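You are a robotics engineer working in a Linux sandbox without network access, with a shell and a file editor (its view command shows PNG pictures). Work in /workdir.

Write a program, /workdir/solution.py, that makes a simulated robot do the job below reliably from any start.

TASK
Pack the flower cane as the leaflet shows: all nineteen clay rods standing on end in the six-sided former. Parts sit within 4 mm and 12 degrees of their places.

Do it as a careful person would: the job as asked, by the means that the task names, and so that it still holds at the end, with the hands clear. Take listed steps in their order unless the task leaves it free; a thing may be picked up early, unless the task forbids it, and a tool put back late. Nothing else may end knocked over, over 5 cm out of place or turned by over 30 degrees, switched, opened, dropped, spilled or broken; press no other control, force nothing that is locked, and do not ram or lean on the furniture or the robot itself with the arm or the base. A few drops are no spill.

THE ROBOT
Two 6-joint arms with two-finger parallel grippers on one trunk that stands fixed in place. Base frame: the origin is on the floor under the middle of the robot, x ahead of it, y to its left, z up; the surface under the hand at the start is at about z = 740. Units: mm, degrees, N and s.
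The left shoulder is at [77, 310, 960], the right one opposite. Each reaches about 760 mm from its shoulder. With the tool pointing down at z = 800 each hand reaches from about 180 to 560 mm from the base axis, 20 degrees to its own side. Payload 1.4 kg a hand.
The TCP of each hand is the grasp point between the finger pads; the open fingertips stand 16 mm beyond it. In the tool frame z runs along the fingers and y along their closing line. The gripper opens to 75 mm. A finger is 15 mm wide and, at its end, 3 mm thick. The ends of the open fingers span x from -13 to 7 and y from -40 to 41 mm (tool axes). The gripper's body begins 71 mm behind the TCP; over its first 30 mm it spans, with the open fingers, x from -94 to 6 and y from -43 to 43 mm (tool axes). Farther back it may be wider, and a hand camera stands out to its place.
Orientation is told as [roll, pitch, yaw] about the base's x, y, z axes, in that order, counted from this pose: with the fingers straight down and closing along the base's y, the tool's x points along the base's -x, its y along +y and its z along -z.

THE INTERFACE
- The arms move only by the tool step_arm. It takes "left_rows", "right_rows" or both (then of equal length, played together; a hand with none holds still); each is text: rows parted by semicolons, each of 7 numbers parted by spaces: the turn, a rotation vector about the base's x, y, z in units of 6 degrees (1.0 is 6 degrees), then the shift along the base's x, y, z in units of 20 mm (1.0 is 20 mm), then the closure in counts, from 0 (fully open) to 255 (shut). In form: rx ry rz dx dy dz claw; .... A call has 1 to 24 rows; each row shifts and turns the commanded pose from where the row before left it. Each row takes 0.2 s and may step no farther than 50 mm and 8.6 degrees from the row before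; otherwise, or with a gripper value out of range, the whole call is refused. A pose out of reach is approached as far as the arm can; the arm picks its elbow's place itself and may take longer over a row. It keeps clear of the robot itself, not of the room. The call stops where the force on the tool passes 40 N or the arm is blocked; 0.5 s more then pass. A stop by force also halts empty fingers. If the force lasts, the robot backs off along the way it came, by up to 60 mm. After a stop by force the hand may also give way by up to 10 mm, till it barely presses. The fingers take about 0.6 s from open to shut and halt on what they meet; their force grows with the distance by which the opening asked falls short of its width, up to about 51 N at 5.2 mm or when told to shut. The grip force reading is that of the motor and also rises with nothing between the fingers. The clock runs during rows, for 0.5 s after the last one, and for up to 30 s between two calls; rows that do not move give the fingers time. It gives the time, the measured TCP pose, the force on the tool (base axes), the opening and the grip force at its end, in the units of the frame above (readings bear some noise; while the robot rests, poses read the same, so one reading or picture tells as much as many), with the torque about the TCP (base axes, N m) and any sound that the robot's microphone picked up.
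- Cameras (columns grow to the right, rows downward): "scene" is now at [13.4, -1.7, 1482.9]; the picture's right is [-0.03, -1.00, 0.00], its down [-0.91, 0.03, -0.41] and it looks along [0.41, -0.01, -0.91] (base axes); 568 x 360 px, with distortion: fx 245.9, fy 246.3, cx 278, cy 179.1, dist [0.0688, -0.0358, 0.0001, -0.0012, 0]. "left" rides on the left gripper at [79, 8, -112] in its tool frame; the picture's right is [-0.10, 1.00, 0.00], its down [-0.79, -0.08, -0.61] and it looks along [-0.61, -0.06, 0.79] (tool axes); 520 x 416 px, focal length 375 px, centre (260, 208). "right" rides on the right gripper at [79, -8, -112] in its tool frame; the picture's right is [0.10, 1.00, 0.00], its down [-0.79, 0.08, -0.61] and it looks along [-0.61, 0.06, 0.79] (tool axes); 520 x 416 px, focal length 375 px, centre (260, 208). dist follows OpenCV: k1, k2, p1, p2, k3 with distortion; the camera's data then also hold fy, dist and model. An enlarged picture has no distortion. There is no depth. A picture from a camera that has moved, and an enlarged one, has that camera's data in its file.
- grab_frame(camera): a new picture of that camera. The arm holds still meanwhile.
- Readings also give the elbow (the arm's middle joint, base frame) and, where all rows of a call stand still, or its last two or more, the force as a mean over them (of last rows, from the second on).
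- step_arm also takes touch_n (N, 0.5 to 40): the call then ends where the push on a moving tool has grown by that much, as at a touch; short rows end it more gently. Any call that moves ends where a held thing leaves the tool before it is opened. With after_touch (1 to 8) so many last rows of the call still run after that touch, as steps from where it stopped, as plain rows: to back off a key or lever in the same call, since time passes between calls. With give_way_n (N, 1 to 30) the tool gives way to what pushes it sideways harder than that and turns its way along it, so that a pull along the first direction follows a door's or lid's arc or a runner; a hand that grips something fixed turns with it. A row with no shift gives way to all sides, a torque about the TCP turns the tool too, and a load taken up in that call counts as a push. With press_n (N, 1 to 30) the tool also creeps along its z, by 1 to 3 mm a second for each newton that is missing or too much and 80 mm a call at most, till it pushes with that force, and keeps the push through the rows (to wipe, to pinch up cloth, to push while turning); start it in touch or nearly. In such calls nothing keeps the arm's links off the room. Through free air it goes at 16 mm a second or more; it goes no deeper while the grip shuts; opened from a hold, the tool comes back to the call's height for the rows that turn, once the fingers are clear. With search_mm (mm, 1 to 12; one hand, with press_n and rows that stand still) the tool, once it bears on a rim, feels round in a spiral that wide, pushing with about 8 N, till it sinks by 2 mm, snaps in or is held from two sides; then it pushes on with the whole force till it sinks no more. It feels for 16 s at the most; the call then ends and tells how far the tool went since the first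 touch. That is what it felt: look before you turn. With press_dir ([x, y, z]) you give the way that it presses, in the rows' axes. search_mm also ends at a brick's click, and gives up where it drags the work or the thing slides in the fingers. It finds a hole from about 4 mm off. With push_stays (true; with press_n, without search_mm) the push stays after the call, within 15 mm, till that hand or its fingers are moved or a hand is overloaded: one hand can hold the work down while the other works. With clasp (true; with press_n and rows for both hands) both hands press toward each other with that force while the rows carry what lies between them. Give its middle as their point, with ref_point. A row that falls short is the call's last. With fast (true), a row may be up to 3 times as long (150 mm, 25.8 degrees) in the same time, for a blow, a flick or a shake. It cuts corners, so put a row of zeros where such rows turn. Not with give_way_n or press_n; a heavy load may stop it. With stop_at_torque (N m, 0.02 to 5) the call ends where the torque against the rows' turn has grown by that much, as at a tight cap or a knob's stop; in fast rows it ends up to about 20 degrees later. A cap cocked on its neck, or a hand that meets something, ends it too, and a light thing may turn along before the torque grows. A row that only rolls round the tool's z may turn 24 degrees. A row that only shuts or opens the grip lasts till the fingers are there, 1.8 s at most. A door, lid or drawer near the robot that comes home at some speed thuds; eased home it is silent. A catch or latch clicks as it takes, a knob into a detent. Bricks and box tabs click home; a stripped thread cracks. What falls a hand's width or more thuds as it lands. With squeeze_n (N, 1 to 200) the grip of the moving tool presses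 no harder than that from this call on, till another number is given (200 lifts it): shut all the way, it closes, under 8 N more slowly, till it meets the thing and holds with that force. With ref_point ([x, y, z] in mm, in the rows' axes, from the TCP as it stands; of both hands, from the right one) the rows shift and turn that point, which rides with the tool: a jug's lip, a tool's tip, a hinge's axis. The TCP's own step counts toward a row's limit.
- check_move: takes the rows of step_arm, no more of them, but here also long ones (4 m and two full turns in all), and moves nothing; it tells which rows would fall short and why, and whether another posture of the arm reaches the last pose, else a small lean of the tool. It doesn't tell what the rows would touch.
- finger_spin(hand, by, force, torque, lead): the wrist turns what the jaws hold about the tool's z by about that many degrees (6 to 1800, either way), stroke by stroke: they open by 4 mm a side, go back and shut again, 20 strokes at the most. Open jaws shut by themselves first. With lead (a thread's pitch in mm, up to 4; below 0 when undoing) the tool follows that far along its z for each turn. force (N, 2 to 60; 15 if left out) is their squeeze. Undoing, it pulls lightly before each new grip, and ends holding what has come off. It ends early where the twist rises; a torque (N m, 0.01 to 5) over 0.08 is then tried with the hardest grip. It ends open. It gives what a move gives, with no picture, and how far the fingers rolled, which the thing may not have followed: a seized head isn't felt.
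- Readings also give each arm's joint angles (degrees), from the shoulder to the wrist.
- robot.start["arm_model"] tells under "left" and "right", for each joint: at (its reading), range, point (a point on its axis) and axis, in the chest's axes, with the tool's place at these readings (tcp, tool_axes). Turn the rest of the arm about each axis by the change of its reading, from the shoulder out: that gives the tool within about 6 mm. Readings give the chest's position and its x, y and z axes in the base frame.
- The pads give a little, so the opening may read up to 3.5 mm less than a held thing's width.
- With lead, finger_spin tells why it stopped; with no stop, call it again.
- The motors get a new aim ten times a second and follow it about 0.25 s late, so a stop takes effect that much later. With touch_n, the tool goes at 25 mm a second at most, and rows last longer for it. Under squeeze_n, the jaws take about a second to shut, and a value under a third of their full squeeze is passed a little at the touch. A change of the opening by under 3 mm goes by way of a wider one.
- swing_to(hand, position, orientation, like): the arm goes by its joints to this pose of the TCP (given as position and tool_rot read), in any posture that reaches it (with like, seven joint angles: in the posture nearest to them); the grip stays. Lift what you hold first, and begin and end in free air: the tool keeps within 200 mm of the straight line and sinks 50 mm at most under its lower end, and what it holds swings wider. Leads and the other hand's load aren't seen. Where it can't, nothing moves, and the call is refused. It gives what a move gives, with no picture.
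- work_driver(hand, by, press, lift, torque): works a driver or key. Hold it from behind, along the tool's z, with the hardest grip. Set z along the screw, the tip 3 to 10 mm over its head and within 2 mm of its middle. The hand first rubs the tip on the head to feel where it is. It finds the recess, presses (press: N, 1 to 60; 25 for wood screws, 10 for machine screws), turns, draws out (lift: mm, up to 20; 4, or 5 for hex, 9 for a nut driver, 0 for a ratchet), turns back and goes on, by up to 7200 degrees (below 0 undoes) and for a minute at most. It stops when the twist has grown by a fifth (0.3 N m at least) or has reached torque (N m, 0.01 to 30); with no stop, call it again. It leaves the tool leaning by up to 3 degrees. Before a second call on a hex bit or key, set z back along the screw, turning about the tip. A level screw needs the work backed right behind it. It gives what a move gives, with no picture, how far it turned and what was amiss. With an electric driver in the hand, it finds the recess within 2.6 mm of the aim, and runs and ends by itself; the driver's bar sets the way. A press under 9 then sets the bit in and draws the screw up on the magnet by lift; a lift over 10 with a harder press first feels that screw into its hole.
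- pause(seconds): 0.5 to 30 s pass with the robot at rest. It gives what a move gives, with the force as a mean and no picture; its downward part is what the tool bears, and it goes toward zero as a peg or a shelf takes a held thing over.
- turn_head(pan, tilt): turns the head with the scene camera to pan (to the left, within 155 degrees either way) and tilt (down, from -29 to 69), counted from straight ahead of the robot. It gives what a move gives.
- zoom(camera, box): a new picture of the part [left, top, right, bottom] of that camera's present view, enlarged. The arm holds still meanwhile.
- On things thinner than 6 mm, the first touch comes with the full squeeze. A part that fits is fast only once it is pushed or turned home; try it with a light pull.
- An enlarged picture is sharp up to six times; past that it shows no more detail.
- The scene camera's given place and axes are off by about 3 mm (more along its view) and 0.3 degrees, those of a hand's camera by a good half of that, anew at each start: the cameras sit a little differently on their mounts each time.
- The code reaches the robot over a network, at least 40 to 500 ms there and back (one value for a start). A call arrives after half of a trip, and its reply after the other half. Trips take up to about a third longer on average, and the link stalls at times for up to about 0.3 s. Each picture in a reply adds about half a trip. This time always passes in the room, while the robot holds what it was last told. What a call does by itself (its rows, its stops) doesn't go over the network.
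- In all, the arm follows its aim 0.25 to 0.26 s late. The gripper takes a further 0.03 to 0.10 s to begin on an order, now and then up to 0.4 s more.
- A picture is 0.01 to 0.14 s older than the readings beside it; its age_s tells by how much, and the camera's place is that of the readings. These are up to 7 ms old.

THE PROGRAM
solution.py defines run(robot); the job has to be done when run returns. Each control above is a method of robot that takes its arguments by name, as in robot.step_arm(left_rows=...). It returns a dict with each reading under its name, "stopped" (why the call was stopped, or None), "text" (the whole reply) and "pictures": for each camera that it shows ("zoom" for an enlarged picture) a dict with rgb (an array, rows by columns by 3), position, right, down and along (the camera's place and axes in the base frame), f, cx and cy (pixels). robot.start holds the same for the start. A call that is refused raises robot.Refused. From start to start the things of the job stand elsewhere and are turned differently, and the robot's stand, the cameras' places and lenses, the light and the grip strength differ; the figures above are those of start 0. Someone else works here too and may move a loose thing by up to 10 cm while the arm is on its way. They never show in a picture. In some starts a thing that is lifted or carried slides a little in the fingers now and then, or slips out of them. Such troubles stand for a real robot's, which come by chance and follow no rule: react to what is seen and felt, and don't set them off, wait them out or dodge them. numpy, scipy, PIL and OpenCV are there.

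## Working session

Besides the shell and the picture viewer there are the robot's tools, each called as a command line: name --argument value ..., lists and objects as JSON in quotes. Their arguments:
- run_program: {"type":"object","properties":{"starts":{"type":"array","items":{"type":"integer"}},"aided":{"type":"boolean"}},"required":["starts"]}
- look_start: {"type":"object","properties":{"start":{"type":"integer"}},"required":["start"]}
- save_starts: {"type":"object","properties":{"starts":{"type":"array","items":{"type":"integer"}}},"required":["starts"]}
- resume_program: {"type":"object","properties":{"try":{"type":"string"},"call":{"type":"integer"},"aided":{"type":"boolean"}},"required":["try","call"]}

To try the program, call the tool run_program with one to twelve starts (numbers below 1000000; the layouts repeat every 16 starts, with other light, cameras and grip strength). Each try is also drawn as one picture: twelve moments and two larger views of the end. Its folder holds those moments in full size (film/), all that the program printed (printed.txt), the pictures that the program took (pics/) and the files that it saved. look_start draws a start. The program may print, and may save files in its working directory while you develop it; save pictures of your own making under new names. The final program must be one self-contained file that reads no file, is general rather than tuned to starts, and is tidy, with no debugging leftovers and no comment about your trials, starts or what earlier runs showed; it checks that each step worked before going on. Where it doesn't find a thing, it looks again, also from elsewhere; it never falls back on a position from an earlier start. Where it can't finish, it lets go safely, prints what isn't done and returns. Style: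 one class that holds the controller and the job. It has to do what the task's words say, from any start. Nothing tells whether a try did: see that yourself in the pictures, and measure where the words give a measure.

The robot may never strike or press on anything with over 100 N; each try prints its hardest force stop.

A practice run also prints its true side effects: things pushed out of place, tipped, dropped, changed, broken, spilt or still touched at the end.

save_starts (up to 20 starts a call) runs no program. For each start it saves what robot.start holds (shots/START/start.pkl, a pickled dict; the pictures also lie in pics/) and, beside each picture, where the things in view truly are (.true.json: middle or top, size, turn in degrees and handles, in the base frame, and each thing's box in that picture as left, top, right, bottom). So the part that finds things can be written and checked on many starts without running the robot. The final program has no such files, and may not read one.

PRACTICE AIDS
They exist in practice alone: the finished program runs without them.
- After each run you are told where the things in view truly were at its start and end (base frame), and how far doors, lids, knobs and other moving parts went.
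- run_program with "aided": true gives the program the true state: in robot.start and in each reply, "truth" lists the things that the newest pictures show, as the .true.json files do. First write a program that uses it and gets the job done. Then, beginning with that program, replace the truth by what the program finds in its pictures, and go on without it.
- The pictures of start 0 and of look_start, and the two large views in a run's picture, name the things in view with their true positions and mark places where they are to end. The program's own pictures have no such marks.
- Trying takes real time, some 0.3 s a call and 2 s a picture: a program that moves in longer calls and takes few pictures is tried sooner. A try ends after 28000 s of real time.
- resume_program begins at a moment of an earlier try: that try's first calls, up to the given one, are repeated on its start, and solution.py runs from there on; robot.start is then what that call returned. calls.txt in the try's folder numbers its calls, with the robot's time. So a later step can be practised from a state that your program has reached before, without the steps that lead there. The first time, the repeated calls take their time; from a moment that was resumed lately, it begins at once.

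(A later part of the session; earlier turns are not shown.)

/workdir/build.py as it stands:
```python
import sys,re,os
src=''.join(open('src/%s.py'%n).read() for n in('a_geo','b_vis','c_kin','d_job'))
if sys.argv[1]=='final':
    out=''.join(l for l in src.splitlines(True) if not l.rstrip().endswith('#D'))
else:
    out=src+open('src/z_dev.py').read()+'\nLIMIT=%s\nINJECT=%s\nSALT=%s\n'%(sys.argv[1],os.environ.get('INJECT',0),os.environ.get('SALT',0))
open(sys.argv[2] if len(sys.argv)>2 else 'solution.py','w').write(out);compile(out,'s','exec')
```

View /workdir/runs/026_start209/film.png

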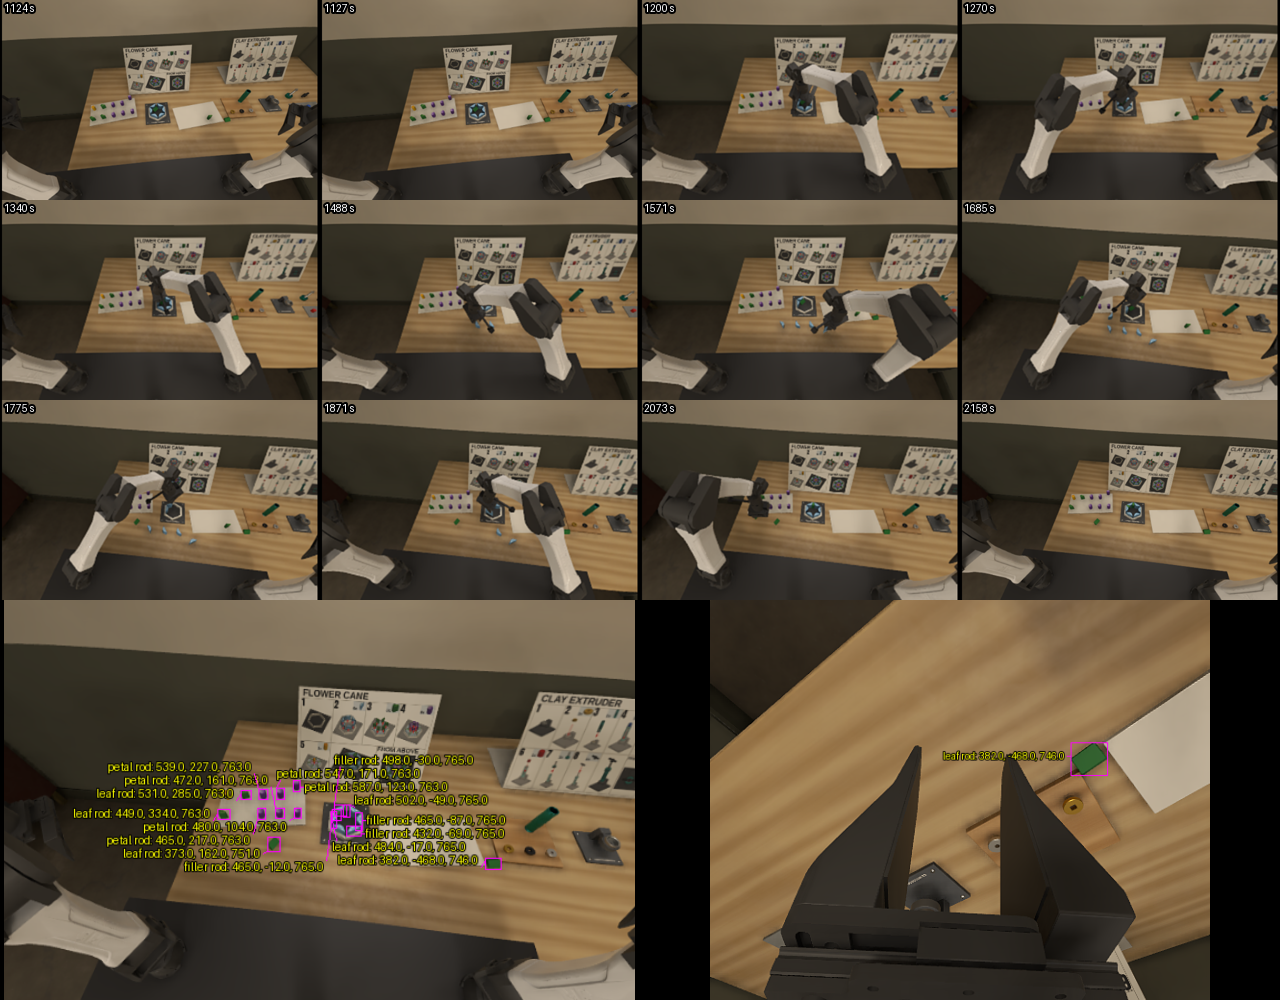

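```bash
cd /workdir && cat src/b_vis.py
```

```text
# ---------------------------------------------------------------- pictures

def tints(colours):
    """Red over green and blue over green, in logarithms."""
    level = np.log(colours + 12.)
    return level[..., 0] - level[..., 1], level[..., 2] - level[..., 1]


def is_white(colours):
    red, blue = tints(colours)
    return (blue - red > -.27) & (colours[..., 1] > 85)


def is_wood(colours):
    red, blue = tints(colours)
    return (red > .07) & (red < .5) & (blue < -.17) & (blue > -.8) & (colours[..., 1] > 60)


def colour_gains(picture):
    """Channel gains that give the table's wood its usual tint."""
    colours = cv2.blur(picture["rgb"], (3, 3)).astype(float)
    wood = colours[is_wood(colours) & (colours[..., 1] > 100)]
    if len(wood) < 3000:
        return np.ones(3)
    red, blue = np.median(tints(wood), 1)
    return np.exp(np.clip([.16 - red, 0, -.33 - blue], -.07, .07) * [1, 1, .6])


def clay_maps(image):
    """How surely each pixel shows each kind of clay, from 0 to 1."""
    red, blue = tints(image)
    margins = [np.minimum(np.minimum(-red - .05, blue + .1), blue - red - .1) / .07,
               np.minimum(np.minimum(-red - .12, -blue - .3), .65 * red - blue + .05) / .1,
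               np.minimum(red - .05, blue + .3 * red - .1) / .09,
               np.minimum(red - .05, -.8 * red - blue - .5) / .15]
    return np.clip(.5 + np.stack(margins, -1) / 2, 0, 1).astype(np.float32)


def make_view(picture, gains):
    """A picture with its lens, its camera's pose, and the solids (camera frame) that block its sight."""
    u, _, vt = np.linalg.svd(np.array([picture["right"], picture["down"], picture["along"]]).T)
    image = cv2.GaussianBlur(np.float32(np.minimum(picture["rgb"] * gains, 255 * gains.min())), (0, 0), .6)
    return Record(pose=pose(u @ vt, picture["position"]), image=image, clay=clay_maps(image),
                  focal=np.array([picture["f"], picture.get("fy", picture["f"])]),
                  centre=np.array([picture["cx"], picture["cy"]]) - .5,
                  dist=np.array(picture.get("dist", np.zeros(5)), float),
                  size=np.array(image.shape[1::-1]), blockers=[], covered=np.zeros(image.shape[:2], np.uint8))


def pixels(view, points):
    """Where points of the camera's frame show."""
    p = points[..., :2] / np.maximum(points[..., 2:], 1e-3)
    if view.dist.any():
        k1, k2, p1, p2, k3 = view.dist
        r, x, y = np.minimum((p * p).sum(-1, keepdims=True), 2.2), p[..., :1], p[..., 1:]
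        p = p * (1 + r * (k1 + r * (k2 + r * k3))) + np.concatenate(
            [2 * p1 * x * y + p2 * (r + 2 * x * x), p1 * (r + 2 * y * y) + 2 * p2 * x * y], -1)
    return p * view.focal + view.centre


def shows(view, points):
    """Where points of the base frame show."""
    return pixels(view, carry(invert(view.pose), np.asarray(points, float)))


def ray(view, pixel):
    """The direction (camera frame) in which a pixel looks."""
    direction = np.r_[(pixel - view.centre) / view.focal, 1]
    for _ in range(6):
        direction[:2] += (pixel - pixels(view, direction)) / view.focal
    return unit(direction)


def on_level(view, pixel, z):
    direction = view.pose[:3, :3] @ ray(view, pixel)
    return view.pose[:3, 3] + direction * (z - view.pose[2, 3]) / min(direction[2], -.05)


def within(view, spots, margin=0):
    return ((spots >= margin) & (spots <= view.size - 1 - margin)).all(-1)


def sample(image, spots, border=cv2.BORDER_REPLICATE):
    spots = spots.astype(np.float32)
    return cv2.remap(image, spots[..., 0], spots[..., 1], cv2.INTER_LINEAR, borderMode=border)


def paint(canvas, spots, value=1):
    hull = cv2.convexHull(np.int32(np.clip(spots, -2000, 2000) * 16))
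    return cv2.fillConvexPoly(canvas, hull, value, shift=4)


def block(view, corners):
    """Notes a convex solid (camera frame) that hides what lies behind it."""
    view.blockers.append(faces(corners))
    paint(view.covered, pixels(view, corners))


def hidden(planes, eye, points, margin):
    a = planes[:, :3] @ eye + planes[:, 3] - margin
    b = points @ planes[:, :3].T + planes[:, 3] - margin
    t = a / np.where(a == b, 1e-9, a - b)
    enters = np.where((a > 0) & (b <= 0), t, 0).max(1)
    leaves = np.where((a <= 0) & (b > 0), t, 1).min(1)
    return ~((a > 0) & (b > 0)).any(1) & (enters < leaves)


def visible_marks(view, thing, T, others=()):
    """The marks of a thing at T (camera frame) that can be seen past the other solids (same frame)."""
    m, eye = thing.marks, invert(T)[:3, 3]
    sight = unit(eye - m[:, :3])
    a, b = (sight * m[:, 6:9]).sum(1), (sight * m[:, 9:12]).sum(1)
    sharp = a * view.focal[0] / T[2, 3] > .9
    facing = np.select([m[:, 15] == OUTLINE, m[:, 15] == CREASE], [a * b < 0, np.maximum(a, b) > 0], (a > .25) & sharp)
    points = carry(T, m[:, :3])
    m = m[facing & (points[:, 2] > 20) & within(view, pixels(view, points), 4)]
    for k, planes in enumerate(thing.solids):
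        m = m[(m[:, 17] == k) | ~hidden(planes, eye, m[:, :3], -.05)]
    for planes, margin in [(p, .8) for p in view.blockers] + [(p, -.2) for p in others]:
        m = m[~hidden(planes, np.zeros(3), carry(T, m[:, :3]), margin)]
    return m


def projected(view, marks, T):
    """The marks' pixels, and the directions across them toward their outer side."""
    points = carry(T, marks[:, :3])
    spots = pixels(view, points)
    along, side = (pixels(view, points + .1 * marks[:, k:k + 3] @ T[:3, :3].T) - spots for k in (3, 12))
    across = unit(np.c_[along[:, 1], -along[:, 0]])
    return spots, across * np.where((across * side).sum(1) < 0, -1, 1)[:, None]


def profiles(image, spots, across, radius):
    line = spots[:, None] + np.arange(-radius, radius + 1)[:, None] * across[:, None]
    along = np.c_[-across[:, 1], across[:, 0]][:, None]
    return sum(sample(image, line + k * along) for k in (-1.2, 0, 1.2)) / 3


def find_edges(view, marks, spots, across, radius):
    """How far across each mark the nearest fitting edge lies, and how much it can be trusted."""
    colour = profiles(view.image, spots, across, radius + 2)
    slope = (colour[:, 2:] - colour[:, :-2]) / 2
    is_print = marks[:, 15] == PRINT
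    strength = np.where(is_print[:, None], slope.sum(2) / math.sqrt(3), np.linalg.norm(slope, axis=2))
    middle = strength[:, 1:-1]
    score = middle * ((middle >= strength[:, 2:]) & (middle > strength[:, :-2]))
    rows = np.flatnonzero((marks[:, 16] != NO_CLAY) & ~is_print)
    if len(rows):
        clay = profiles(view.clay, spots[rows], across[rows], radius + 3)[np.arange(len(rows)), :, np.int_(marks[rows, 16])]
        score[rows] *= clay[:, :-6] * (1 - clay[:, 6:])
    steps = np.arange(-radius, radius + 1)
    k = np.argmax(np.minimum(score, 25 + .3 * score) * np.exp(-.6 * (steps / radius) ** 2), 1)
    i = np.arange(len(k))
    a, b, c = strength[i, k], strength[i, k + 1], strength[i, k + 2]
    offset = steps[k] + np.clip(.5 * (a - c) / np.minimum(a - 2 * b + c, -1e-6), -1, 1)
    return offset, np.clip((score[i, k] - 2) / 10, 0, 1)


def firmness(mm, degrees):
    """The information matrix of a pose that is known to within these bounds."""
    return np.diag(1 / np.r_[np.ones(3) * mm, np.ones(3) * degrees] ** 2)


def both(R):
    return np.kron(np.eye(2), R)


def track(view, thing, T, prior, radii, others=(), anchor=None):
    """Fits a thing's pose to the picture's edges. The pose, and the prior information that ties it to the
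    anchor, are in the base frame. Gives the pose, the picture's information on it, and the share and the
    count of the visible marks that were met."""
    back, axes = invert(view.pose), both(view.pose[:3, :3])
    T, anchor = back @ T, back @ (T if anchor is None else anchor)
    prior, others = axes.T @ prior @ axes, [planes @ view.pose for planes in others]
    for stage, radius in enumerate(radii):
        if stage in (0, len(radii) - 2):
            marks = visible_marks(view, thing, T, others)
        if len(marks) < 12:
            return Record(pose=view.pose @ T, information=np.zeros((6, 6)), support=0., count=0, visible=0)
        spots, across = projected(view, marks, T)
        offset, trust = find_edges(view, marks, spots, across, radius)
        if radius > 1.2 * view.focal[0] / T[2, 3]:
            trust = trust * np.where((marks[:, 15] == PRINT) & (marks[:, 16] != NO_CLAY), .2, 1)
        found, lens = spots + offset[:, None] * across, across * view.focal
        for step in range(5):
            points = carry(T, marks[:, :3])
            gradient = np.c_[lens, -(lens * points[:, :2]).sum(1) / points[:, 2]] / points[:, 2:]
            J = np.c_[gradient, np.radians(np.cross(points - T[:3, 3], gradient))]
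            miss = ((found - pixels(view, points)) * across).sum(1)
            scale = max(.45 * radius * .72 ** step, .4)
            weight = trust / (1 + (miss / scale) ** 2) ** 2 / (3 * scale ** 2)
            information = J.T @ (J * weight[:, None])
            T = nudged(T, np.linalg.solve(information + prior, J.T @ (weight * miss) + prior @ difference(anchor, T)))
    met = (np.abs(miss) < max(.8, .2 * view.focal[0] / T[2, 3])) & (trust > 0)
    return Record(pose=view.pose @ T, information=axes @ information @ axes.T,
                  support=met.mean(), count=met.sum(), visible=len(met))


def slid_to(view, T, pixel):
    """A pose (camera frame) swung about the camera so that its origin shows at the pixel."""
    axis = np.cross(unit(T[:3, 3]), ray(view, pixel))
    return pose(turned(np.degrees(axis))) @ T


def spot_former(view):
    """Finds the bright hexagon on its dark plate in a view of the whole table."""
    xs, ys = np.arange(200, 760, 2.), np.arange(-450, 450, 2.)
    grid = np.stack(np.meshgrid(xs, ys, [FLOOR_Z + 12], indexing="ij"), -1)[:, :, 0]
    level = np.log(sample(view.image, shows(view, grid)).mean(2) + 10)
    patch = np.stack(np.meshgrid(*[np.arange(-88, 89, 2.)] * 2, indexing="ij"), -1)
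    found = []
    for yaw in range(-45, 45, 5):
        local = patch @ spin(2, yaw)[:2, :2]
        radius = (local @ normals(regular(1, 6)).T).max(2)
        wall, plate = (radius > 46) & (radius < 52), (radius > 58) & (np.abs(local).max(2) < 66)
        score = cv2.filter2D(level, -1, np.float32(wall / wall.sum() - plate / plate.sum()))
        i, j = np.unravel_index(score.argmax(), score.shape)
        found.append((score[i, j], pose(spin(2, yaw), (xs[i], ys[j], FLOOR_Z))))
    return max(found, key=lambda f: f[0])


def match_edges(view, thing, guesses, reach, others=()):
    """Slides each guess (base frame) by up to so many pixels to where its marks lie on the picture's edges.
    Gives the poses, best first."""
    level = np.log(view.image.mean(2) + 15)
    slopes = [cv2.GaussianBlur(cv2.Sobel(level, cv2.CV_32F, *d), (0, 0), 1.5) for d in ((1, 0), (0, 1))]
    moves = np.stack(np.meshgrid(*[np.arange(-reach, reach + 1, 2.)] * 2), -1).reshape(-1, 1, 2)
    others, found = [planes @ view.pose for planes in others], []
    for T in invert(view.pose) @ np.array(guesses):
        marks = visible_marks(view, thing, T, others)
        marks = marks[::1 + len(marks) // 300]
        if len(marks) >= 12:
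            spots, across = projected(view, marks, T)
            slope = sum(sample(g, spots + moves, cv2.BORDER_CONSTANT) * n for g, n in zip(slopes, across.T))
            score = np.clip(np.where(marks[:, 15] == PRINT, slope, np.abs(slope)), -1.2, 1.2).sum(1) / (len(marks) + 15)
            found.append((score.max(), view.pose @ slid_to(view, T, pixels(view, T[:3, 3]) + moves[score.argmax(), 0])))
    return [T for _, T in sorted(found, key=lambda f: -f[0])]


def lock_on(view, thing, T, reach):
    """A first pose for tracking a level thing that may show up to so many pixels from where it is expected."""
    sight = T[:3, 3] - view.pose[:3, 3]
    guesses = [pose(spin(2, angle * reach / 8) @ T[:3, :3], T[:3, 3] + sight * depth * reach / 1000)
               for angle in np.linspace(-1, 1, 7) for depth in (-1, 0, 1)]
    return (match_edges(view, thing, guesses, reach) + [T])[0]


def grounded(view, kind, T, ground):
    """A rod's pose, moved along the line of sight until it touches the ground."""
    return pose(T[:3, :3], on_level(view, shows(view, T[:3, 3]), T[2, 3] + ground - heights(kind, T)[0]))


def clay_patch(view, kind):
    """+1 where the kind's clay shows, -1 where something else does, and 0 where the hand is in the way."""
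    return (2 * view.clay[..., KINDS.index(kind)] - 1) * (1 - view.covered)


def match_outlines(view, evidence, kind, guesses, reach):
    """Slides each guess (base frame) by up to reach mm to where its silhouette takes in the most clay.
    Gives (area in mm2, share of the silhouette, pose), best first."""
    back = invert(view.pose)
    middle = (back @ guesses[0])[:3, 3]
    grain = .7 * view.focal[0] / middle[2]
    half, slack = 52, math.ceil(reach / .7)
    origin = pixels(view, middle)
    steps = np.arange(-half - slack, half + slack + 1) * grain
    patch = sample(cv2.blur(evidence, (math.ceil(grain) | 1,) * 2), origin + np.stack(np.meshgrid(steps, steps), -1),
                   cv2.BORDER_CONSTANT)
    patch = cv2.morphologyEx(patch, cv2.MORPH_CLOSE, np.ones((3, 3)))
    moves = np.stack(np.meshgrid(*[np.arange(-slack, slack + 1)] * 2), -1)
    toll = np.where(np.linalg.norm(moves, axis=2) > slack, 1e4, 0)
    found = []
    for guess in guesses:
        T = back @ guess
        spots = (pixels(view, carry(T, RODS[kind].corners)) - origin) / grain + half
        inside = cv2.resize(paint(np.zeros((6 * half + 3,) * 2, np.float32), 3 * spots + 1), (2 * half + 1,) * 2,
                            interpolation=cv2.INTER_AREA)
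        rim = cv2.dilate(inside, np.ones((5, 5))) - inside
        score = cv2.matchTemplate(patch, inside - .5 * rim, cv2.TM_CCORR) - .5 * rim.sum() - toll
        k = np.unravel_index(score.argmax(), score.shape)
        direction = ray(view, pixels(view, T[:3, 3]) + moves[k] * grain)
        T = pose(T[:3, :3], direction * T[2, 3] / direction[2])
        found.append((.49 * score[k], score[k] / inside.sum(), view.pose @ T))
    return sorted(found, key=lambda f: -f[0])


def pale_inward(view, kind, T, expected):
    """A rod's pose, put right if it is a petal's. Its outline is much the same after each sixth of a turn, but the
    purple of its end face deepens outward. Where that face is hardly seen, the expected pose decides."""
    if kind != "petal":
        return T
    eye, disc = carry(invert(T), view.pose[:3, 3]), np.vstack([regular(r, 6 * r) for r in range(1, 8)])
    spots = shows(view, carry(T, at_height(disc, HALF * np.sign(eye[2]))))[None]
    red, green, blue = sample(view.image, spots)[0].T + 2
    seen = within(view, spots[0]) & (sample(view.covered, spots)[0] == 0)
    slope = np.linalg.lstsq(np.c_[disc, np.ones(len(disc))][seen], np.log((red + blue) / green)[seen], rcond=None)[0]
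    trust = np.clip(10 * (abs(eye[2]) - HALF) / np.linalg.norm(eye) - 1, 0, 1) * (seen.mean() > .6)
    x, y = trust * slope[:2] + .007 * (invert(T) @ expected)[:2, 0]
    return T @ pose(spin(2, 60 * round(math.degrees(math.atan2(y, x)) / 60)))


def rest_poses(kind, x, y, ground, lying=True):
    yaws = [0] if kind == "centre" else range(0, 360, 10)
    poses = [resting(kind, None, yaw, x, y, ground) for yaw in yaws]
    if lying:
        sides = [side for side in RODS[kind].rests if side >= 0]
        poses += [resting(kind, side, yaw, x, y, ground) for side in sides
                  for yaw in range(0, 180 if side in (0, 180) else 360, 12)]
    return poses


def fit_resting(view, kind, guesses, reach, others):
    """The fits of a rod that rests level, from among the guesses, best first."""
    ranked = match_outlines(view, clay_patch(view, kind), kind, guesses, reach)
    tried, fits = [], []
    for area, share, T in ranked:
        if len(tried) == 6 or area < .85 * ranked[0][0] or share < .2:
            break
        if all(np.linalg.norm(turn_of(T[:3, :3] @ other[:3, :3].T)) >= 22 for other in tried):
            tried.append(T)
            prior = firmness(6, [1, 1, 1 if kind == "centre" and stands(T) else 10])
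            fit = track(view, RODS[kind], T, prior, (7, 5, 3, 2, 2), others)
            fit.pose = pose(spin(2, heading(fit.pose @ invert(T))) @ T[:3, :3], fit.pose[:3, 3])
            fit.score = fit.support + area / ranked[0][0]
            fits.append(fit)
    return sorted(fits, key=lambda fit: -fit.score)


def fit_askew(view, evidence, kind, places, reach, others):
    """The best fit of a rod near one of the places, turned in any way."""
    turns = [spin(2, yaw) @ spin(1, tilt) @ spin(2, twist - yaw) for tilt in range(0, 91, 18)
             for yaw in np.linspace(0, 180 if tilt == 90 else 360, min(1 + tilt // 3, 10 if tilt == 90 else 18), endpoint=False)
             for twist in (range(0, 360, 24) if kind != "centre" else [0])]
    ranked = [found for place in places for found in match_outlines(view, evidence, kind, pose(turns, place), reach)[:40]]
    fits = [track(view, RODS[kind], T, firmness(12, 12), (14, 10, 7, 5, 3, 2, 2), others) for _, _, T in ranked]
    return max(fits, key=lambda fit: fit.support * fit.count / (fit.count + 20))


def overlap(kind, T, solids):
    """How deep a rod at this pose would reach into other solids."""
    points = carry(T, RODS[kind].skin)
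    return max([0] + [-(points @ planes[:, :3].T + planes[:, 3]).max(1).min() for planes in solids])


def fit_packed(view, kind, T, place, others):
    """The fit of a rod in the former that stood at T, and may since have shifted, turned or tipped inward."""
    fits = [track(view, RODS[kind], T, firmness(1.5, [1, 1, 4]), (8, 5, 3, 2), others)]
    if (fits[0].support < .65 or tilt_of(T) > 4) and fits[0].visible >= 40:
        leans = [(0, 0)] + list(itertools.product((8, 16, 24, 32), (-50, -25, 0, 25, 50)))
        guesses = [place @ pose(spin(2, way) @ spin(1, -lean) @ spin(2, yaw - way)) for lean, way in leans
                   for yaw in (range(-21, 22, 7) if kind != "centre" else [0])]
        guesses = [guess @ shift(-.25 * tilt_of(guess)) for guess in guesses]
        reach = round(6 * view.focal[0] / np.linalg.norm(view.pose[:3, 3] - T[:3, 3]))
        starts = match_edges(view, RODS[kind], guesses, reach, others)
        starts = starts[:6] + [start for start in starts[6:] if tilt_of(start) < 4][:2]
        fits += [track(view, RODS[kind], start, firmness(1.5, [1, 1, 4] if tilt_of(start) < 4 else 5), (5, 3, 2, 2), others)
                 for start in starts]
    return max(fits, key=lambda fit: fit.support * fit.count / (fit.count + 10) - .004 * min(tilt_of(fit.pose), 12)
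               - .1 * max(overlap(kind, fit.pose, others) - 1, 0) * (tilt_of(fit.pose) > 4))


def convincing(fit):
    return fit.support > .45 and fit.count > 20


def ground_under(view, x, y):
    ring = at_height(regular(20, 24) + [x, y], TILE_Z)
    colours = sample(view.image, shows(view, ring)[None])
    return TILE_Z if is_white(colours).sum() > is_wood(colours).sum() else TABLE_Z


def blobs_of(evidence, least):
    """The middles of the patches of clay with at least so many pixels, largest first."""
    mask = cv2.morphologyEx(np.uint8(evidence > 0), cv2.MORPH_CLOSE, np.ones((3, 3)))
    _, _, stats, middles = cv2.connectedComponentsWithStats(cv2.morphologyEx(mask, cv2.MORPH_OPEN, np.ones((5, 5))))
    return [middles[k] for k in 1 + np.argsort(-stats[1:, 4]) if stats[k, 4] >= least]


def spot_rods(view, kind, ignore):
    """The rods of one kind in an enlarged view of the table, as (fit, pose)."""
    evidence = np.where(ignore, -1, clay_patch(view, kind)).astype(np.float32)
    found = []
    for _ in range(14):
        blobs = cv2.morphologyEx(np.uint8(evidence > 0), cv2.MORPH_CLOSE, np.ones((3, 3)))
        count, labels, stats, middles = cv2.connectedComponentsWithStats(blobs)
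        if count < 2 or stats[1:, 4].max() < 60:
            break
        k = 1 + stats[1:, 4].argmax()
        x, y, _ = on_level(view, middles[k], TILE_Z + HALF)
        scale = view.focal[0] / carry(invert(view.pose), np.array([x, y, TILE_Z]))[2]
        corners = np.array([stats[k, :2], stats[k, :2] + stats[k, 2:4]])
        if not (150 < x < 800 and abs(y) < 750 and 200 < stats[k, 4] / scale ** 2 < 4500 and within(view, corners, 2).all()):
            evidence[labels == k] = -1
            continue
        ground = ground_under(view, x, y)
        x, y, _ = on_level(view, middles[k], ground + HALF - 3)
        guesses = rest_poses(kind, x, y, ground)
        ranked = match_outlines(view, evidence, kind, guesses, 6 + max(0, stats[k, 2:4].max() / scale - 45) / 2)
        _, fit, T = max(ranked, key=lambda match: match[0] / ranked[0][0] + .04 * stands(match[2]))
        T = grounded(view, kind, pale_inward(view, kind, T, T), ground)
        found.append((fit, T))
        taken = paint(np.zeros_like(blobs), shows(view, carry(T, RODS[kind].corners)))
        evidence[cv2.dilate(taken, np.ones((3, 3))) > 0] = -1
        if fit < .3:
            evidence[labels == k] = -1
    return found


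def spot_leaflets(view):
    """The corners (base frame) of the white cards that lean back at the table's far side."""
    white = cv2.morphologyEx(np.uint8(is_white(view.image)), cv2.MORPH_OPEN, np.ones((2, 2)))
    cards = []
    for contour in cv2.findContours(white, cv2.RETR_EXTERNAL, cv2.CHAIN_APPROX_NONE)[0]:
        if cv2.contourArea(contour) < 2000:
            continue
        quad = cv2.approxPolyN(contour, 4)[0].astype(float)
        quad = quad[np.argsort(quad[:, 1])]
        feet = np.array([on_level(view, p, TABLE_Z + 1) for p in sorted(quad[2:], key=lambda p: p[0])])
        if not 480 < feet[:, 0].min() < 1000 or on_level(view, quad[:2].mean(0), TABLE_Z)[0] < feet[:, 0].mean() + 300:
            continue
        rise = 304 * (UP * math.cos(math.radians(26)) + np.cross(UP, unit(feet[1] - feet[0])) * math.sin(math.radians(26)))
        cards.append(np.vstack([feet, feet + rise]))
    return cards


def clutter_points(view, cards):
    """Points on the leaflets and on the extruder's green barrel."""
    u, v = (a.reshape(-1, 1) for a in np.meshgrid(np.linspace(-.02, 1.02, 24), np.linspace(0, 1, 20)))
    points = [card[0] + u * (card[1] - card[0]) + v * (card[2] - card[0]) for card in cards]
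    red, blue = tints(view.image)
    count, labels, stats, _ = cv2.connectedComponentsWithStats(np.uint8((red < -.3) & (blue < 0) & (blue > .75 * red)))
    for k in 1 + np.flatnonzero(stats[1:, 4] > 60):
        spots = np.argwhere(labels == k)[:, ::-1]
        feet = np.array([on_level(view, spot, TABLE_Z + 12) for spot in spots[::3]])
        foot = feet[np.linalg.norm(feet - view.pose[:3, 3], axis=1).argmin()]
        middle = foot[:2] + 12 * unit(foot[:2] - view.pose[:2, 3])
        points += [at_height(regular(20, 10) + middle, foot[2] + z) for z in range(10, 141, 13)]
    return np.vstack(points + [np.zeros((0, 3))])


def level_spots(view, former):
    """Places on the bare table between the arms where a rod can be stood."""
    spots = []
    for x, y in itertools.product(range(210, 480, 40), range(-280, 281, 40)):
        disc = np.vstack([at_height(regular(r, 16) + [x, y], TABLE_Z) for r in (6, 18, 30, 40)])
        clear = np.abs(carry(invert(former), np.array([x, y, FLOOR_Z]))).max() > PLATE + 45
        if clear and is_wood(sample(view.image, shows(view, disc)[None])).all():
            spots.append(np.array([x, y, TABLE_Z]))
    return spots
```

```bash
cd /workdir && python build.py 19 && tail -4 solution.py && cp -r src src_027
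```

```text
LIMIT=19
INJECT=0
SALT=0
```

run_program --starts '[224,225,229,231,232,235,236,238]'

```text
start 224: the program ran to its end; ended at 1750 s after 719 calls; force stops 0; side effects: none; picture: runs/027_start224/film.png
truly, at the start (base frame, mm): petal rod middle [451.0, 44.0, 763.0], turned -76.0 degrees; petal rod middle [429.0, 97.0, 763.0], turned -79.0 degrees; petal rod middle [407.0, 149.0, 763.0], turned -78.0 degrees; petal rod middle [520.0, 73.0, 763.0], turned -58.0 degrees; petal rod middle [498.0, 126.0, 763.0], turned -75.0 degrees; petal rod middle [476.0, 178.0, 763.0], turned -70.0 degrees; leaf rod middle [384.0, 204.0, 763.0], turned -79.0 degrees; leaf rod middle [453.0, 233.0, 763.0], turned -70.0 degrees; leaf rod middle [361.0, 258.0, 763.0], turned -79.0 degrees; leaf rod middle [524.0, -411.0, 763.0], turned -72.0 degrees; leaf rod middle [598.0, -401.0, 763.0], turned -84.0 degrees; leaf rod middle [365.0, -475.0, 757.0], turned 169.0 degrees; filler rod middle [500.0, -239.0, 763.0], turned -94.0 degrees; filler rod middle [508.0, -296.0, 763.0], turned -77.0 degrees; filler rod middle [516.0, -352.0, 763.0], turned -90.0 degrees; filler rod middle [580.0, -228.0, 763.0], turned -86.0 degrees
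truly, at the end (base frame, mm): petal rod middle [534.0, -90.0, 765.0], turned 30.0 degrees; petal rod middle [534.0, -110.0, 765.0], turned -30.0 degrees; petal rod middle [516.0, -79.0, 765.0], turned 91.0 degrees; petal rod middle [515.0, -121.0, 765.0], turned -90.0 degrees; petal rod middle [496.0, -109.0, 765.0], turned -148.0 degrees; petal rod middle [497.0, -89.0, 765.0], turned 150.0 degrees; leaf rod middle [497.0, -67.0, 765.0], turned 121.0 degrees; leaf rod middle [496.0, -133.0, 765.0], turned -120.0 degrees; leaf rod middle [477.0, -100.0, 765.0], turned -178.0 degrees; leaf rod middle [535.0, -68.0, 765.0], turned 61.0 degrees; leaf rod middle [534.0, -133.0, 765.0], turned -60.0 degrees; leaf rod middle [553.0, -100.0, 765.0], turned -1.0 degrees; filler rod middle [548.0, -81.0, 765.0], turned 30.0 degrees; filler rod middle [517.0, -62.0, 765.0], turned 90.0 degrees; filler rod middle [548.0, -119.0, 765.0], turned -30.0 degrees; filler rod middle [516.0, -138.0, 765.0], turned -90.0 degrees
438 MEND leaf 180 [-2.47 -2.01  0.    0.    3.36] right cost 1.3 gap 39.3
616 MEND petal 150 [-1.35  1.6   0.    0.   -4.07] right cost 0.6 gap 46.0
All nineteen rods stand in their places.
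719 final [1.2  2.34 0.   0.   2.1 ] mends 2 setbacks 0
wall 1974 cpu 86

start 225: the program ran to its end; ended at 1740 s after 802 calls; force stops 0; side effects: extruder board was pushed out of place; picture: runs/027_start225/film.png
truly, at the start (base frame, mm): petal rod middle [480.0, 104.0, 763.0], turned -91.0 degrees; petal rod middle [472.0, 161.0, 763.0], turned -94.0 degrees; petal rod middle [465.0, 217.0, 763.0], turned -93.0 degrees; petal rod middle [587.0, 123.0, 763.0], turned -170.0 degrees; petal rod middle [547.0, 171.0, 763.0], turned -90.0 degrees; petal rod middle [539.0, 227.0, 763.0], turned -86.0 degrees; leaf rod middle [457.0, 276.0, 763.0], turned -94.0 degrees; leaf rod middle [531.0, 286.0, 763.0], turned -85.0 degrees; leaf rod middle [449.0, 334.0, 763.0], turned -94.0 degrees; leaf rod middle [399.0, -361.0, 763.0], turned -73.0 degrees; leaf rod middle [473.0, -352.0, 763.0], turned -85.0 degrees; leaf rod middle [382.0, -468.0, 746.0], turned -172.0 degrees; filler rod middle [361.0, -193.0, 763.0], turned -19.0 degrees; filler rod middle [385.0, -245.0, 763.0], turned -78.0 degrees; filler rod middle [413.0, -305.0, 763.0], turned -86.0 degrees; filler rod middle [485.0, -181.0, 763.0], turned -122.0 degrees
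truly, at the end (base frame, mm): petal rod middle [484.0, -40.0, 765.0], turned 30.0 degrees; petal rod middle [447.0, -60.0, 765.0], turned -150.0 degrees; petal rod middle [483.0, -61.0, 765.0], turned -30.0 degrees; petal rod middle [447.0, -38.0, 765.0], turned 150.0 degrees; petal rod middle [465.0, -70.0, 765.0], turned -91.0 degrees; petal rod middle [466.0, -29.0, 765.0], turned 90.0 degrees; leaf rod middle [484.0, -83.0, 765.0], turned -59.0 degrees; leaf rod middle [427.0, -49.0, 765.0], turned -178.0 degrees; leaf rod middle [446.0, -17.0, 765.0], turned 120.0 degrees; leaf rod middle [484.0, -17.0, 765.0], turned 61.0 degrees; leaf rod middle [503.0, -50.0, 765.0], turned -1.0 degrees; leaf rod middle [446.0, -83.0, 765.0], turned -121.0 degrees; filler rod middle [432.0, -69.0, 765.0], turned -150.0 degrees; filler rod middle [465.0, -12.0, 765.0], turned 90.0 degrees; filler rod middle [432.0, -30.0, 765.0], turned 150.0 degrees; filler rod middle [465.0, -88.0, 765.0], turned -90.0 degrees
Setback: the leaf rod isn't where it was.
Setback: the leaf rod isn't where it was.
Setback: the leaf rod isn't where it was.
408 MEND leaf -60 [-7.36  2.07 -0.    0.   -1.59] right cost 0.3 gap 49.1
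521 MEND leaf -120 [-6.44 -1.87  0.    0.   -0.83] right cost 0.3 gap 47.2
565 MEND petal 30 [-1.55 -0.02 -0.    0.   -0.77] left cost 1.7 gap 45.9
All nineteen rods stand in their places.
802 final [1.21 1.26 0.   0.   2.46] mends 3 setbacks 3
wall 2058 cpu 129

start 229: the program ran to its end; ended at 1563 s after 700 calls; force stops 0; side effects: none; picture: runs/027_start229/film.png
truly, at the start (base frame, mm): petal rod middle [303.0, 42.0, 763.0], turned -120.0 degrees; petal rod middle [325.0, 94.0, 763.0], turned -123.0 degrees; petal rod middle [346.0, 147.0, 763.0], turned -122.0 degrees; petal rod middle [373.0, 14.0, 763.0], turned -102.0 degrees; petal rod middle [394.0, 67.0, 763.0], turned -119.0 degrees; petal rod middle [415.0, 119.0, 763.0], turned -115.0 degrees; leaf rod middle [368.0, 202.0, 763.0], turned -123.0 degrees; leaf rod middle [393.0, 269.0, 763.0], turned -125.0 degrees; leaf rod middle [349.0, -445.0, 763.0], turned -99.0 degrees; leaf rod middle [420.0, -470.0, 763.0], turned -111.0 degrees; leaf rod middle [261.0, -522.0, 746.0], turned -60.0 degrees; filler rod middle [406.0, -282.0, 763.0], turned -121.0 degrees; filler rod middle [387.0, -336.0, 763.0], turned -104.0 degrees; filler rod middle [369.0, -390.0, 763.0], turned -116.0 degrees; filler rod middle [481.0, -308.0, 763.0], turned -112.0 degrees; filler rod middle [444.0, -416.0, 763.0], turned -109.0 degrees
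truly, at the end (base frame, mm): petal rod middle [466.0, -170.0, 765.0], turned -90.0 degrees; petal rod middle [484.0, -141.0, 765.0], turned 30.0 degrees; petal rod middle [447.0, -139.0, 765.0], turned 150.0 degrees; petal rod middle [483.0, -161.0, 765.0], turned -30.0 degrees; petal rod middle [465.0, -129.0, 765.0], turned 90.0 degrees; petal rod middle [447.0, -160.0, 765.0], turned -150.0 degrees; leaf rod middle [446.0, -117.0, 765.0], turned 120.0 degrees; leaf rod middle [503.0, -150.0, 765.0], turned 0.0 degrees; leaf rod middle [484.0, -183.0, 765.0], turned -60.0 degrees; leaf rod middle [484.0, -118.0, 765.0], turned 61.0 degrees; leaf rod middle [445.0, -183.0, 765.0], turned -117.0 degrees; leaf rod middle [427.0, -150.0, 765.0], turned 180.0 degrees; filler rod middle [498.0, -131.0, 765.0], turned 30.0 degrees; filler rod middle [432.0, -131.0, 765.0], turned 150.0 degrees; filler rod middle [432.0, -168.0, 765.0], turned -150.0 degrees; filler rod middle [465.0, -188.0, 765.0], turned -90.0 degrees
327 MEND leaf 0 [-3.26  0.21  0.    0.   -1.15] right cost 0.3 gap 40.9
475 MEND leaf 180 [-2.92  0.22  0.    0.   -0.45] right cost 0.3 gap 40.2
All nineteen rods stand in their places.
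700 final [1.42 1.36 0.   0.   3.6 ] mends 2 setbacks 0
wall 1816 cpu 87

start 231: the program ran to its end; ended at 1480 s after 679 calls; force stops 0; side effects: none; picture: runs/027_start231/film.png
truly, at the start (base frame, mm): petal rod middle [374.0, 170.0, 763.0], turned -96.0 degrees; petal rod middle [371.0, 227.0, 763.0], turned -99.0 degrees; petal rod middle [369.0, 284.0, 763.0], turned -98.0 degrees; petal rod middle [449.0, 173.0, 763.0], turned -78.0 degrees; petal rod middle [514.0, 256.0, 750.0], turned 108.0 degrees; petal rod middle [459.0, 305.0, 763.0], turned 2.0 degrees; leaf rod middle [367.0, 343.0, 763.0], turned -99.0 degrees; leaf rod middle [442.0, 346.0, 763.0], turned -90.0 degrees; leaf rod middle [365.0, 402.0, 763.0], turned -100.0 degrees; leaf rod middle [362.0, -296.0, 763.0], turned -98.0 degrees; leaf rod middle [434.0, -319.0, 763.0], turned -109.0 degrees; leaf rod middle [329.0, -358.0, 763.0], turned -155.0 degrees; filler rod middle [415.0, -131.0, 763.0], turned -120.0 degrees; filler rod middle [398.0, -185.0, 763.0], turned -102.0 degrees; filler rod middle [380.0, -240.0, 763.0], turned -115.0 degrees; filler rod middle [491.0, -155.0, 763.0], turned -111.0 degrees
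truly, at the end (base frame, mm): petal rod middle [483.0, -10.0, 765.0], turned -32.0 degrees; petal rod middle [465.0, -21.0, 765.0], turned -90.0 degrees; petal rod middle [465.0, 21.0, 765.0], turned 91.0 degrees; petal rod middle [447.0, 12.0, 765.0], turned 150.0 degrees; petal rod middle [447.0, -11.0, 765.0], turned -150.0 degrees; petal rod middle [484.0, 11.0, 765.0], turned 30.0 degrees; leaf rod middle [484.0, 33.0, 765.0], turned 61.0 degrees; leaf rod middle [427.0, 0.0, 765.0], turned 180.0 degrees; leaf rod middle [446.0, 33.0, 765.0], turned 120.0 degrees; leaf rod middle [502.0, 0.0, 765.0], turned 0.0 degrees; leaf rod middle [446.0, -33.0, 765.0], turned -120.0 degrees; leaf rod middle [484.0, -33.0, 765.0], turned -60.0 degrees; filler rod middle [464.0, 38.0, 765.0], turned 90.0 degrees; filler rod middle [498.0, 19.0, 765.0], turned 30.0 degrees; filler rod middle [465.0, -38.0, 765.0], turned -90.0 degrees; filler rod middle [431.0, 19.0, 765.0], turned 150.0 degrees
273 MEND leaf 0 [-3.93  0.58  0.    0.    2.59] right cost 1.4 gap 42.2
All nineteen rods stand in their places.
679 final [1.17 1.69 0.   0.   1.69] mends 1 setbacks 0
wall 1702 cpu 81

start 232: the program ran to its end; ended at 1648 s after 693 calls; force stops 0; side effects: none; picture: runs/027_start232/film.png
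truly, at the start (base frame, mm): petal rod middle [356.0, 241.0, 763.0], turned -126.0 degrees; petal rod middle [382.0, 292.0, 763.0], turned -129.0 degrees; petal rod middle [408.0, 342.0, 763.0], turned -128.0 degrees; petal rod middle [422.0, 207.0, 763.0], turned -108.0 degrees; petal rod middle [449.0, 257.0, 763.0], turned -125.0 degrees; petal rod middle [475.0, 308.0, 763.0], turned -121.0 degrees; leaf rod middle [435.0, 395.0, 763.0], turned -129.0 degrees; leaf rod middle [462.0, 447.0, 763.0], turned -129.0 degrees; leaf rod middle [452.0, -244.0, 763.0], turned -103.0 degrees; leaf rod middle [522.0, -273.0, 763.0], turned -114.0 degrees; leaf rod middle [370.0, -283.0, 746.0], turned 55.0 degrees; filler rod middle [518.0, -84.0, 763.0], turned -124.0 degrees; filler rod middle [481.0, -125.0, 763.0], turned 69.0 degrees; filler rod middle [475.0, -189.0, 763.0], turned -120.0 degrees; filler rod middle [592.0, -114.0, 763.0], turned -116.0 degrees; filler rod middle [570.0, -167.0, 763.0], turned -113.0 degrees
truly, at the end (base frame, mm): petal rod middle [533.0, 61.0, 765.0], turned 30.0 degrees; petal rod middle [516.0, 71.0, 765.0], turned 89.0 degrees; petal rod middle [497.0, 61.0, 765.0], turned 150.0 degrees; petal rod middle [515.0, 29.0, 765.0], turned -91.0 degrees; petal rod middle [534.0, 40.0, 765.0], turned -30.0 degrees; petal rod middle [497.0, 40.0, 765.0], turned -150.0 degrees; leaf rod middle [534.0, 83.0, 765.0], turned 58.0 degrees; leaf rod middle [477.0, 50.0, 765.0], turned 179.0 degrees; leaf rod middle [496.0, 83.0, 765.0], turned 119.0 degrees; leaf rod middle [553.0, 50.0, 765.0], turned 0.0 degrees; leaf rod middle [534.0, 17.0, 765.0], turned -61.0 degrees; leaf rod middle [496.0, 17.0, 765.0], turned -121.0 degrees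; filler rod middle [481.0, 32.0, 765.0], turned -150.0 degrees; filler rod middle [548.0, 69.0, 765.0], turned 30.0 degrees; filler rod middle [482.0, 69.0, 765.0], turned 150.0 degrees; filler rod middle [514.0, 88.0, 765.0], turned 90.0 degrees
510 MEND petal -90 [-1.7  -1.48  0.    0.    2.97] left cost 1.0 gap 46.5
All nineteen rods stand in their places.
693 final [1.68 0.98 0.   0.   1.23] mends 1 setbacks 0
wall 1828 cpu 77

start 235: the program ran to its end; ended at 2026 s after 772 calls; force stops 0; side effects: none; picture: runs/027_start235/film.png
truly, at the start (base frame, mm): petal rod middle [328.0, 1.0, 763.0], turned -102.0 degrees; petal rod middle [331.0, 58.0, 763.0], turned -105.0 degrees; petal rod middle [335.0, 115.0, 763.0], turned -104.0 degrees; petal rod middle [403.0, -4.0, 763.0], turned -84.0 degrees; petal rod middle [406.0, 53.0, 763.0], turned -101.0 degrees; petal rod middle [410.0, 110.0, 763.0], turned -97.0 degrees; leaf rod middle [339.0, 173.0, 763.0], turned -105.0 degrees; leaf rod middle [414.0, 169.0, 763.0], turned -96.0 degrees; leaf rod middle [343.0, 232.0, 763.0], turned -105.0 degrees; leaf rod middle [424.0, -453.0, 763.0], turned -83.0 degrees; leaf rod middle [499.0, -457.0, 763.0], turned -94.0 degrees; leaf rod middle [314.0, -456.0, 757.0], turned -67.0 degrees; filler rod middle [433.0, -280.0, 763.0], turned -105.0 degrees; filler rod middle [430.0, -337.0, 763.0], turned -88.0 degrees; filler rod middle [427.0, -394.0, 763.0], turned -100.0 degrees; filler rod middle [513.0, -284.0, 763.0], turned -96.0 degrees
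truly, at the end (base frame, mm): petal rod middle [484.0, -140.0, 765.0], turned 30.0 degrees; petal rod middle [466.0, -129.0, 765.0], turned 90.0 degrees; petal rod middle [447.0, -161.0, 765.0], turned -150.0 degrees; petal rod middle [483.0, -161.0, 765.0], turned -29.0 degrees; petal rod middle [465.0, -171.0, 765.0], turned -90.0 degrees; petal rod middle [447.0, -139.0, 765.0], turned 150.0 degrees; leaf rod middle [483.0, -183.0, 765.0], turned -60.0 degrees; leaf rod middle [446.0, -183.0, 765.0], turned -120.0 degrees; leaf rod middle [427.0, -150.0, 765.0], turned 179.0 degrees; leaf rod middle [447.0, -117.0, 765.0], turned 120.0 degrees; leaf rod middle [503.0, -151.0, 765.0], turned 0.0 degrees; leaf rod middle [484.0, -117.0, 765.0], turned 61.0 degrees; filler rod middle [465.0, -112.0, 765.0], turned 90.0 degrees; filler rod middle [498.0, -131.0, 765.0], turned 30.0 degrees; filler rod middle [498.0, -169.0, 765.0], turned -30.0 degrees; filler rod middle [433.0, -129.0, 765.0], turned 150.0 degrees
Setback: the petal rod isn't where it was.
Setback: the petal rod isn't where it was.
641 MEND petal -150 [-1.27 -0.19  0.    0.    0.25] left cost 1.3 gap 45.2
All nineteen rods stand in their places.
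772 final [1.24 2.25 0.   0.   1.21] mends 1 setbacks 2
wall 2379 cpu 139

start 236: the program ran to its end; ended at 1834 s after 817 calls; force stops 0; side effects: none; picture: runs/027_start236/film.png
truly, at the start (base frame, mm): petal rod middle [258.0, 41.0, 763.0], turned -123.0 degrees; petal rod middle [282.0, 92.0, 763.0], turned -126.0 degrees; petal rod middle [306.0, 144.0, 763.0], turned -125.0 degrees; petal rod middle [326.0, 9.0, 763.0], turned -106.0 degrees; petal rod middle [350.0, 61.0, 763.0], turned -123.0 degrees; petal rod middle [374.0, 112.0, 763.0], turned -118.0 degrees; leaf rod middle [331.0, 197.0, 763.0], turned -126.0 degrees; leaf rod middle [356.0, 251.0, 763.0], turned -127.0 degrees; leaf rod middle [431.0, -411.0, 763.0], turned -93.0 degrees; leaf rod middle [504.0, -428.0, 763.0], turned -105.0 degrees; leaf rod middle [361.0, -432.0, 746.0], turned 58.0 degrees; filler rod middle [470.0, -242.0, 763.0], turned -115.0 degrees; filler rod middle [457.0, -298.0, 763.0], turned -98.0 degrees; filler rod middle [444.0, -353.0, 763.0], turned -111.0 degrees; filler rod middle [548.0, -261.0, 763.0], turned -107.0 degrees; filler rod middle [535.0, -316.0, 763.0], turned -104.0 degrees
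truly, at the end (base frame, mm): petal rod middle [484.0, -90.0, 765.0], turned 30.0 degrees; petal rod middle [447.0, -109.0, 765.0], turned -153.0 degrees; petal rod middle [465.0, -79.0, 765.0], turned 90.0 degrees; petal rod middle [464.0, -121.0, 765.0], turned -90.0 degrees; petal rod middle [483.0, -111.0, 765.0], turned -30.0 degrees; petal rod middle [447.0, -89.0, 765.0], turned 150.0 degrees; leaf rod middle [446.0, -67.0, 765.0], turned 120.0 degrees; leaf rod middle [484.0, -133.0, 765.0], turned -60.0 degrees; leaf rod middle [445.0, -132.0, 765.0], turned -120.0 degrees; leaf rod middle [484.0, -67.0, 765.0], turned 59.0 degrees; leaf rod middle [503.0, -100.0, 765.0], turned 0.0 degrees; leaf rod middle [427.0, -99.0, 765.0], turned -180.0 degrees; filler rod middle [431.0, -117.0, 765.0], turned -150.0 degrees; filler rod middle [498.0, -81.0, 765.0], turned 30.0 degrees; filler rod middle [466.0, -138.0, 765.0], turned -90.0 degrees; filler rod middle [432.0, -81.0, 765.0], turned 150.0 degrees
Setback: the right arm stopped: stopped in row 10 (right hand): the held thing left the tool; the commanded pose is now the measured one.
Setback: the right arm stopped: stopped in row 10 (right hand): the held thing left the tool; the commanded pose is now the measured one.
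Setback: the right arm stopped: stopped in row 9 (right hand): the held thing left the tool; the commanded pose is now the measured one.
Setback: the right arm stopped: stopped in row 11 (right hand): the held thing left the tool; the commanded pose is now the measured one.
Setback: the right arm stopped: stopped in row 10 (right hand): the held thing left the tool; the commanded pose is now the measured one.
Setback: the left arm stopped: stopped in row 10 (left hand): the held thing left the tool; the commanded pose is now the measured one.
All nineteen rods stand in their places.
817 final [1.84 1.61 0.   0.   6.33] mends 0 setbacks 6
wall 2070 cpu 116

start 238: the program ran to its end; ended at 1645 s after 720 calls; force stops 0; side effects: none; picture: runs/027_start238/film.png
truly, at the start (base frame, mm): petal rod middle [470.0, 224.0, 763.0], turned -102.0 degrees; petal rod middle [474.0, 281.0, 763.0], turned -105.0 degrees; petal rod middle [478.0, 338.0, 763.0], turned -104.0 degrees; petal rod middle [545.0, 220.0, 763.0], turned -84.0 degrees; petal rod middle [549.0, 276.0, 763.0], turned -101.0 degrees; petal rod middle [553.0, 333.0, 763.0], turned -97.0 degrees; leaf rod middle [482.0, 397.0, 763.0], turned -105.0 degrees; leaf rod middle [557.0, 392.0, 763.0], turned -96.0 degrees; leaf rod middle [486.0, 456.0, 763.0], turned -106.0 degrees; leaf rod middle [436.0, -248.0, 763.0], turned -78.0 degrees; leaf rod middle [511.0, -246.0, 763.0], turned -89.0 degrees; leaf rod middle [325.0, -302.0, 757.0], turned 72.0 degrees; filler rod middle [430.0, -75.0, 763.0], turned -100.0 degrees; filler rod middle [432.0, -132.0, 763.0], turned -83.0 degrees; filler rod middle [434.0, -189.0, 763.0], turned -95.0 degrees; filler rod middle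 [509.0, -73.0, 763.0], turned -91.0 degrees
truly, at the end (base frame, mm): petal rod middle [448.0, 39.0, 765.0], turned -150.0 degrees; petal rod middle [467.0, 70.0, 765.0], turned 93.0 degrees; petal rod middle [483.0, 39.0, 765.0], turned -30.0 degrees; petal rod middle [467.0, 29.0, 765.0], turned -92.0 degrees; petal rod middle [484.0, 60.0, 765.0], turned 30.0 degrees; petal rod middle [447.0, 61.0, 765.0], turned 149.0 degrees; leaf rod middle [503.0, 50.0, 765.0], turned 1.0 degrees; leaf rod middle [484.0, 17.0, 765.0], turned -61.0 degrees; leaf rod middle [446.0, 17.0, 765.0], turned -122.0 degrees; leaf rod middle [446.0, 83.0, 765.0], turned 119.0 degrees; leaf rod middle [427.0, 50.0, 765.0], turned 180.0 degrees; leaf rod middle [484.0, 83.0, 765.0], turned 63.0 degrees; filler rod middle [499.0, 68.0, 765.0], turned 30.0 degrees; filler rod middle [465.0, 12.0, 765.0], turned -90.0 degrees; filler rod middle [431.0, 32.0, 765.0], turned -150.0 degrees; filler rod middle [432.0, 69.0, 765.0], turned 150.0 degrees
324 MEND leaf -60 [-1.54 -0.99  0.    0.    1.31] left cost 0.6 gap 37.5
All nineteen rods stand in their places.
720 final [1.16 1.7  0.   0.   2.72] mends 1 setbacks 0
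wall 1946 cpu 123
```

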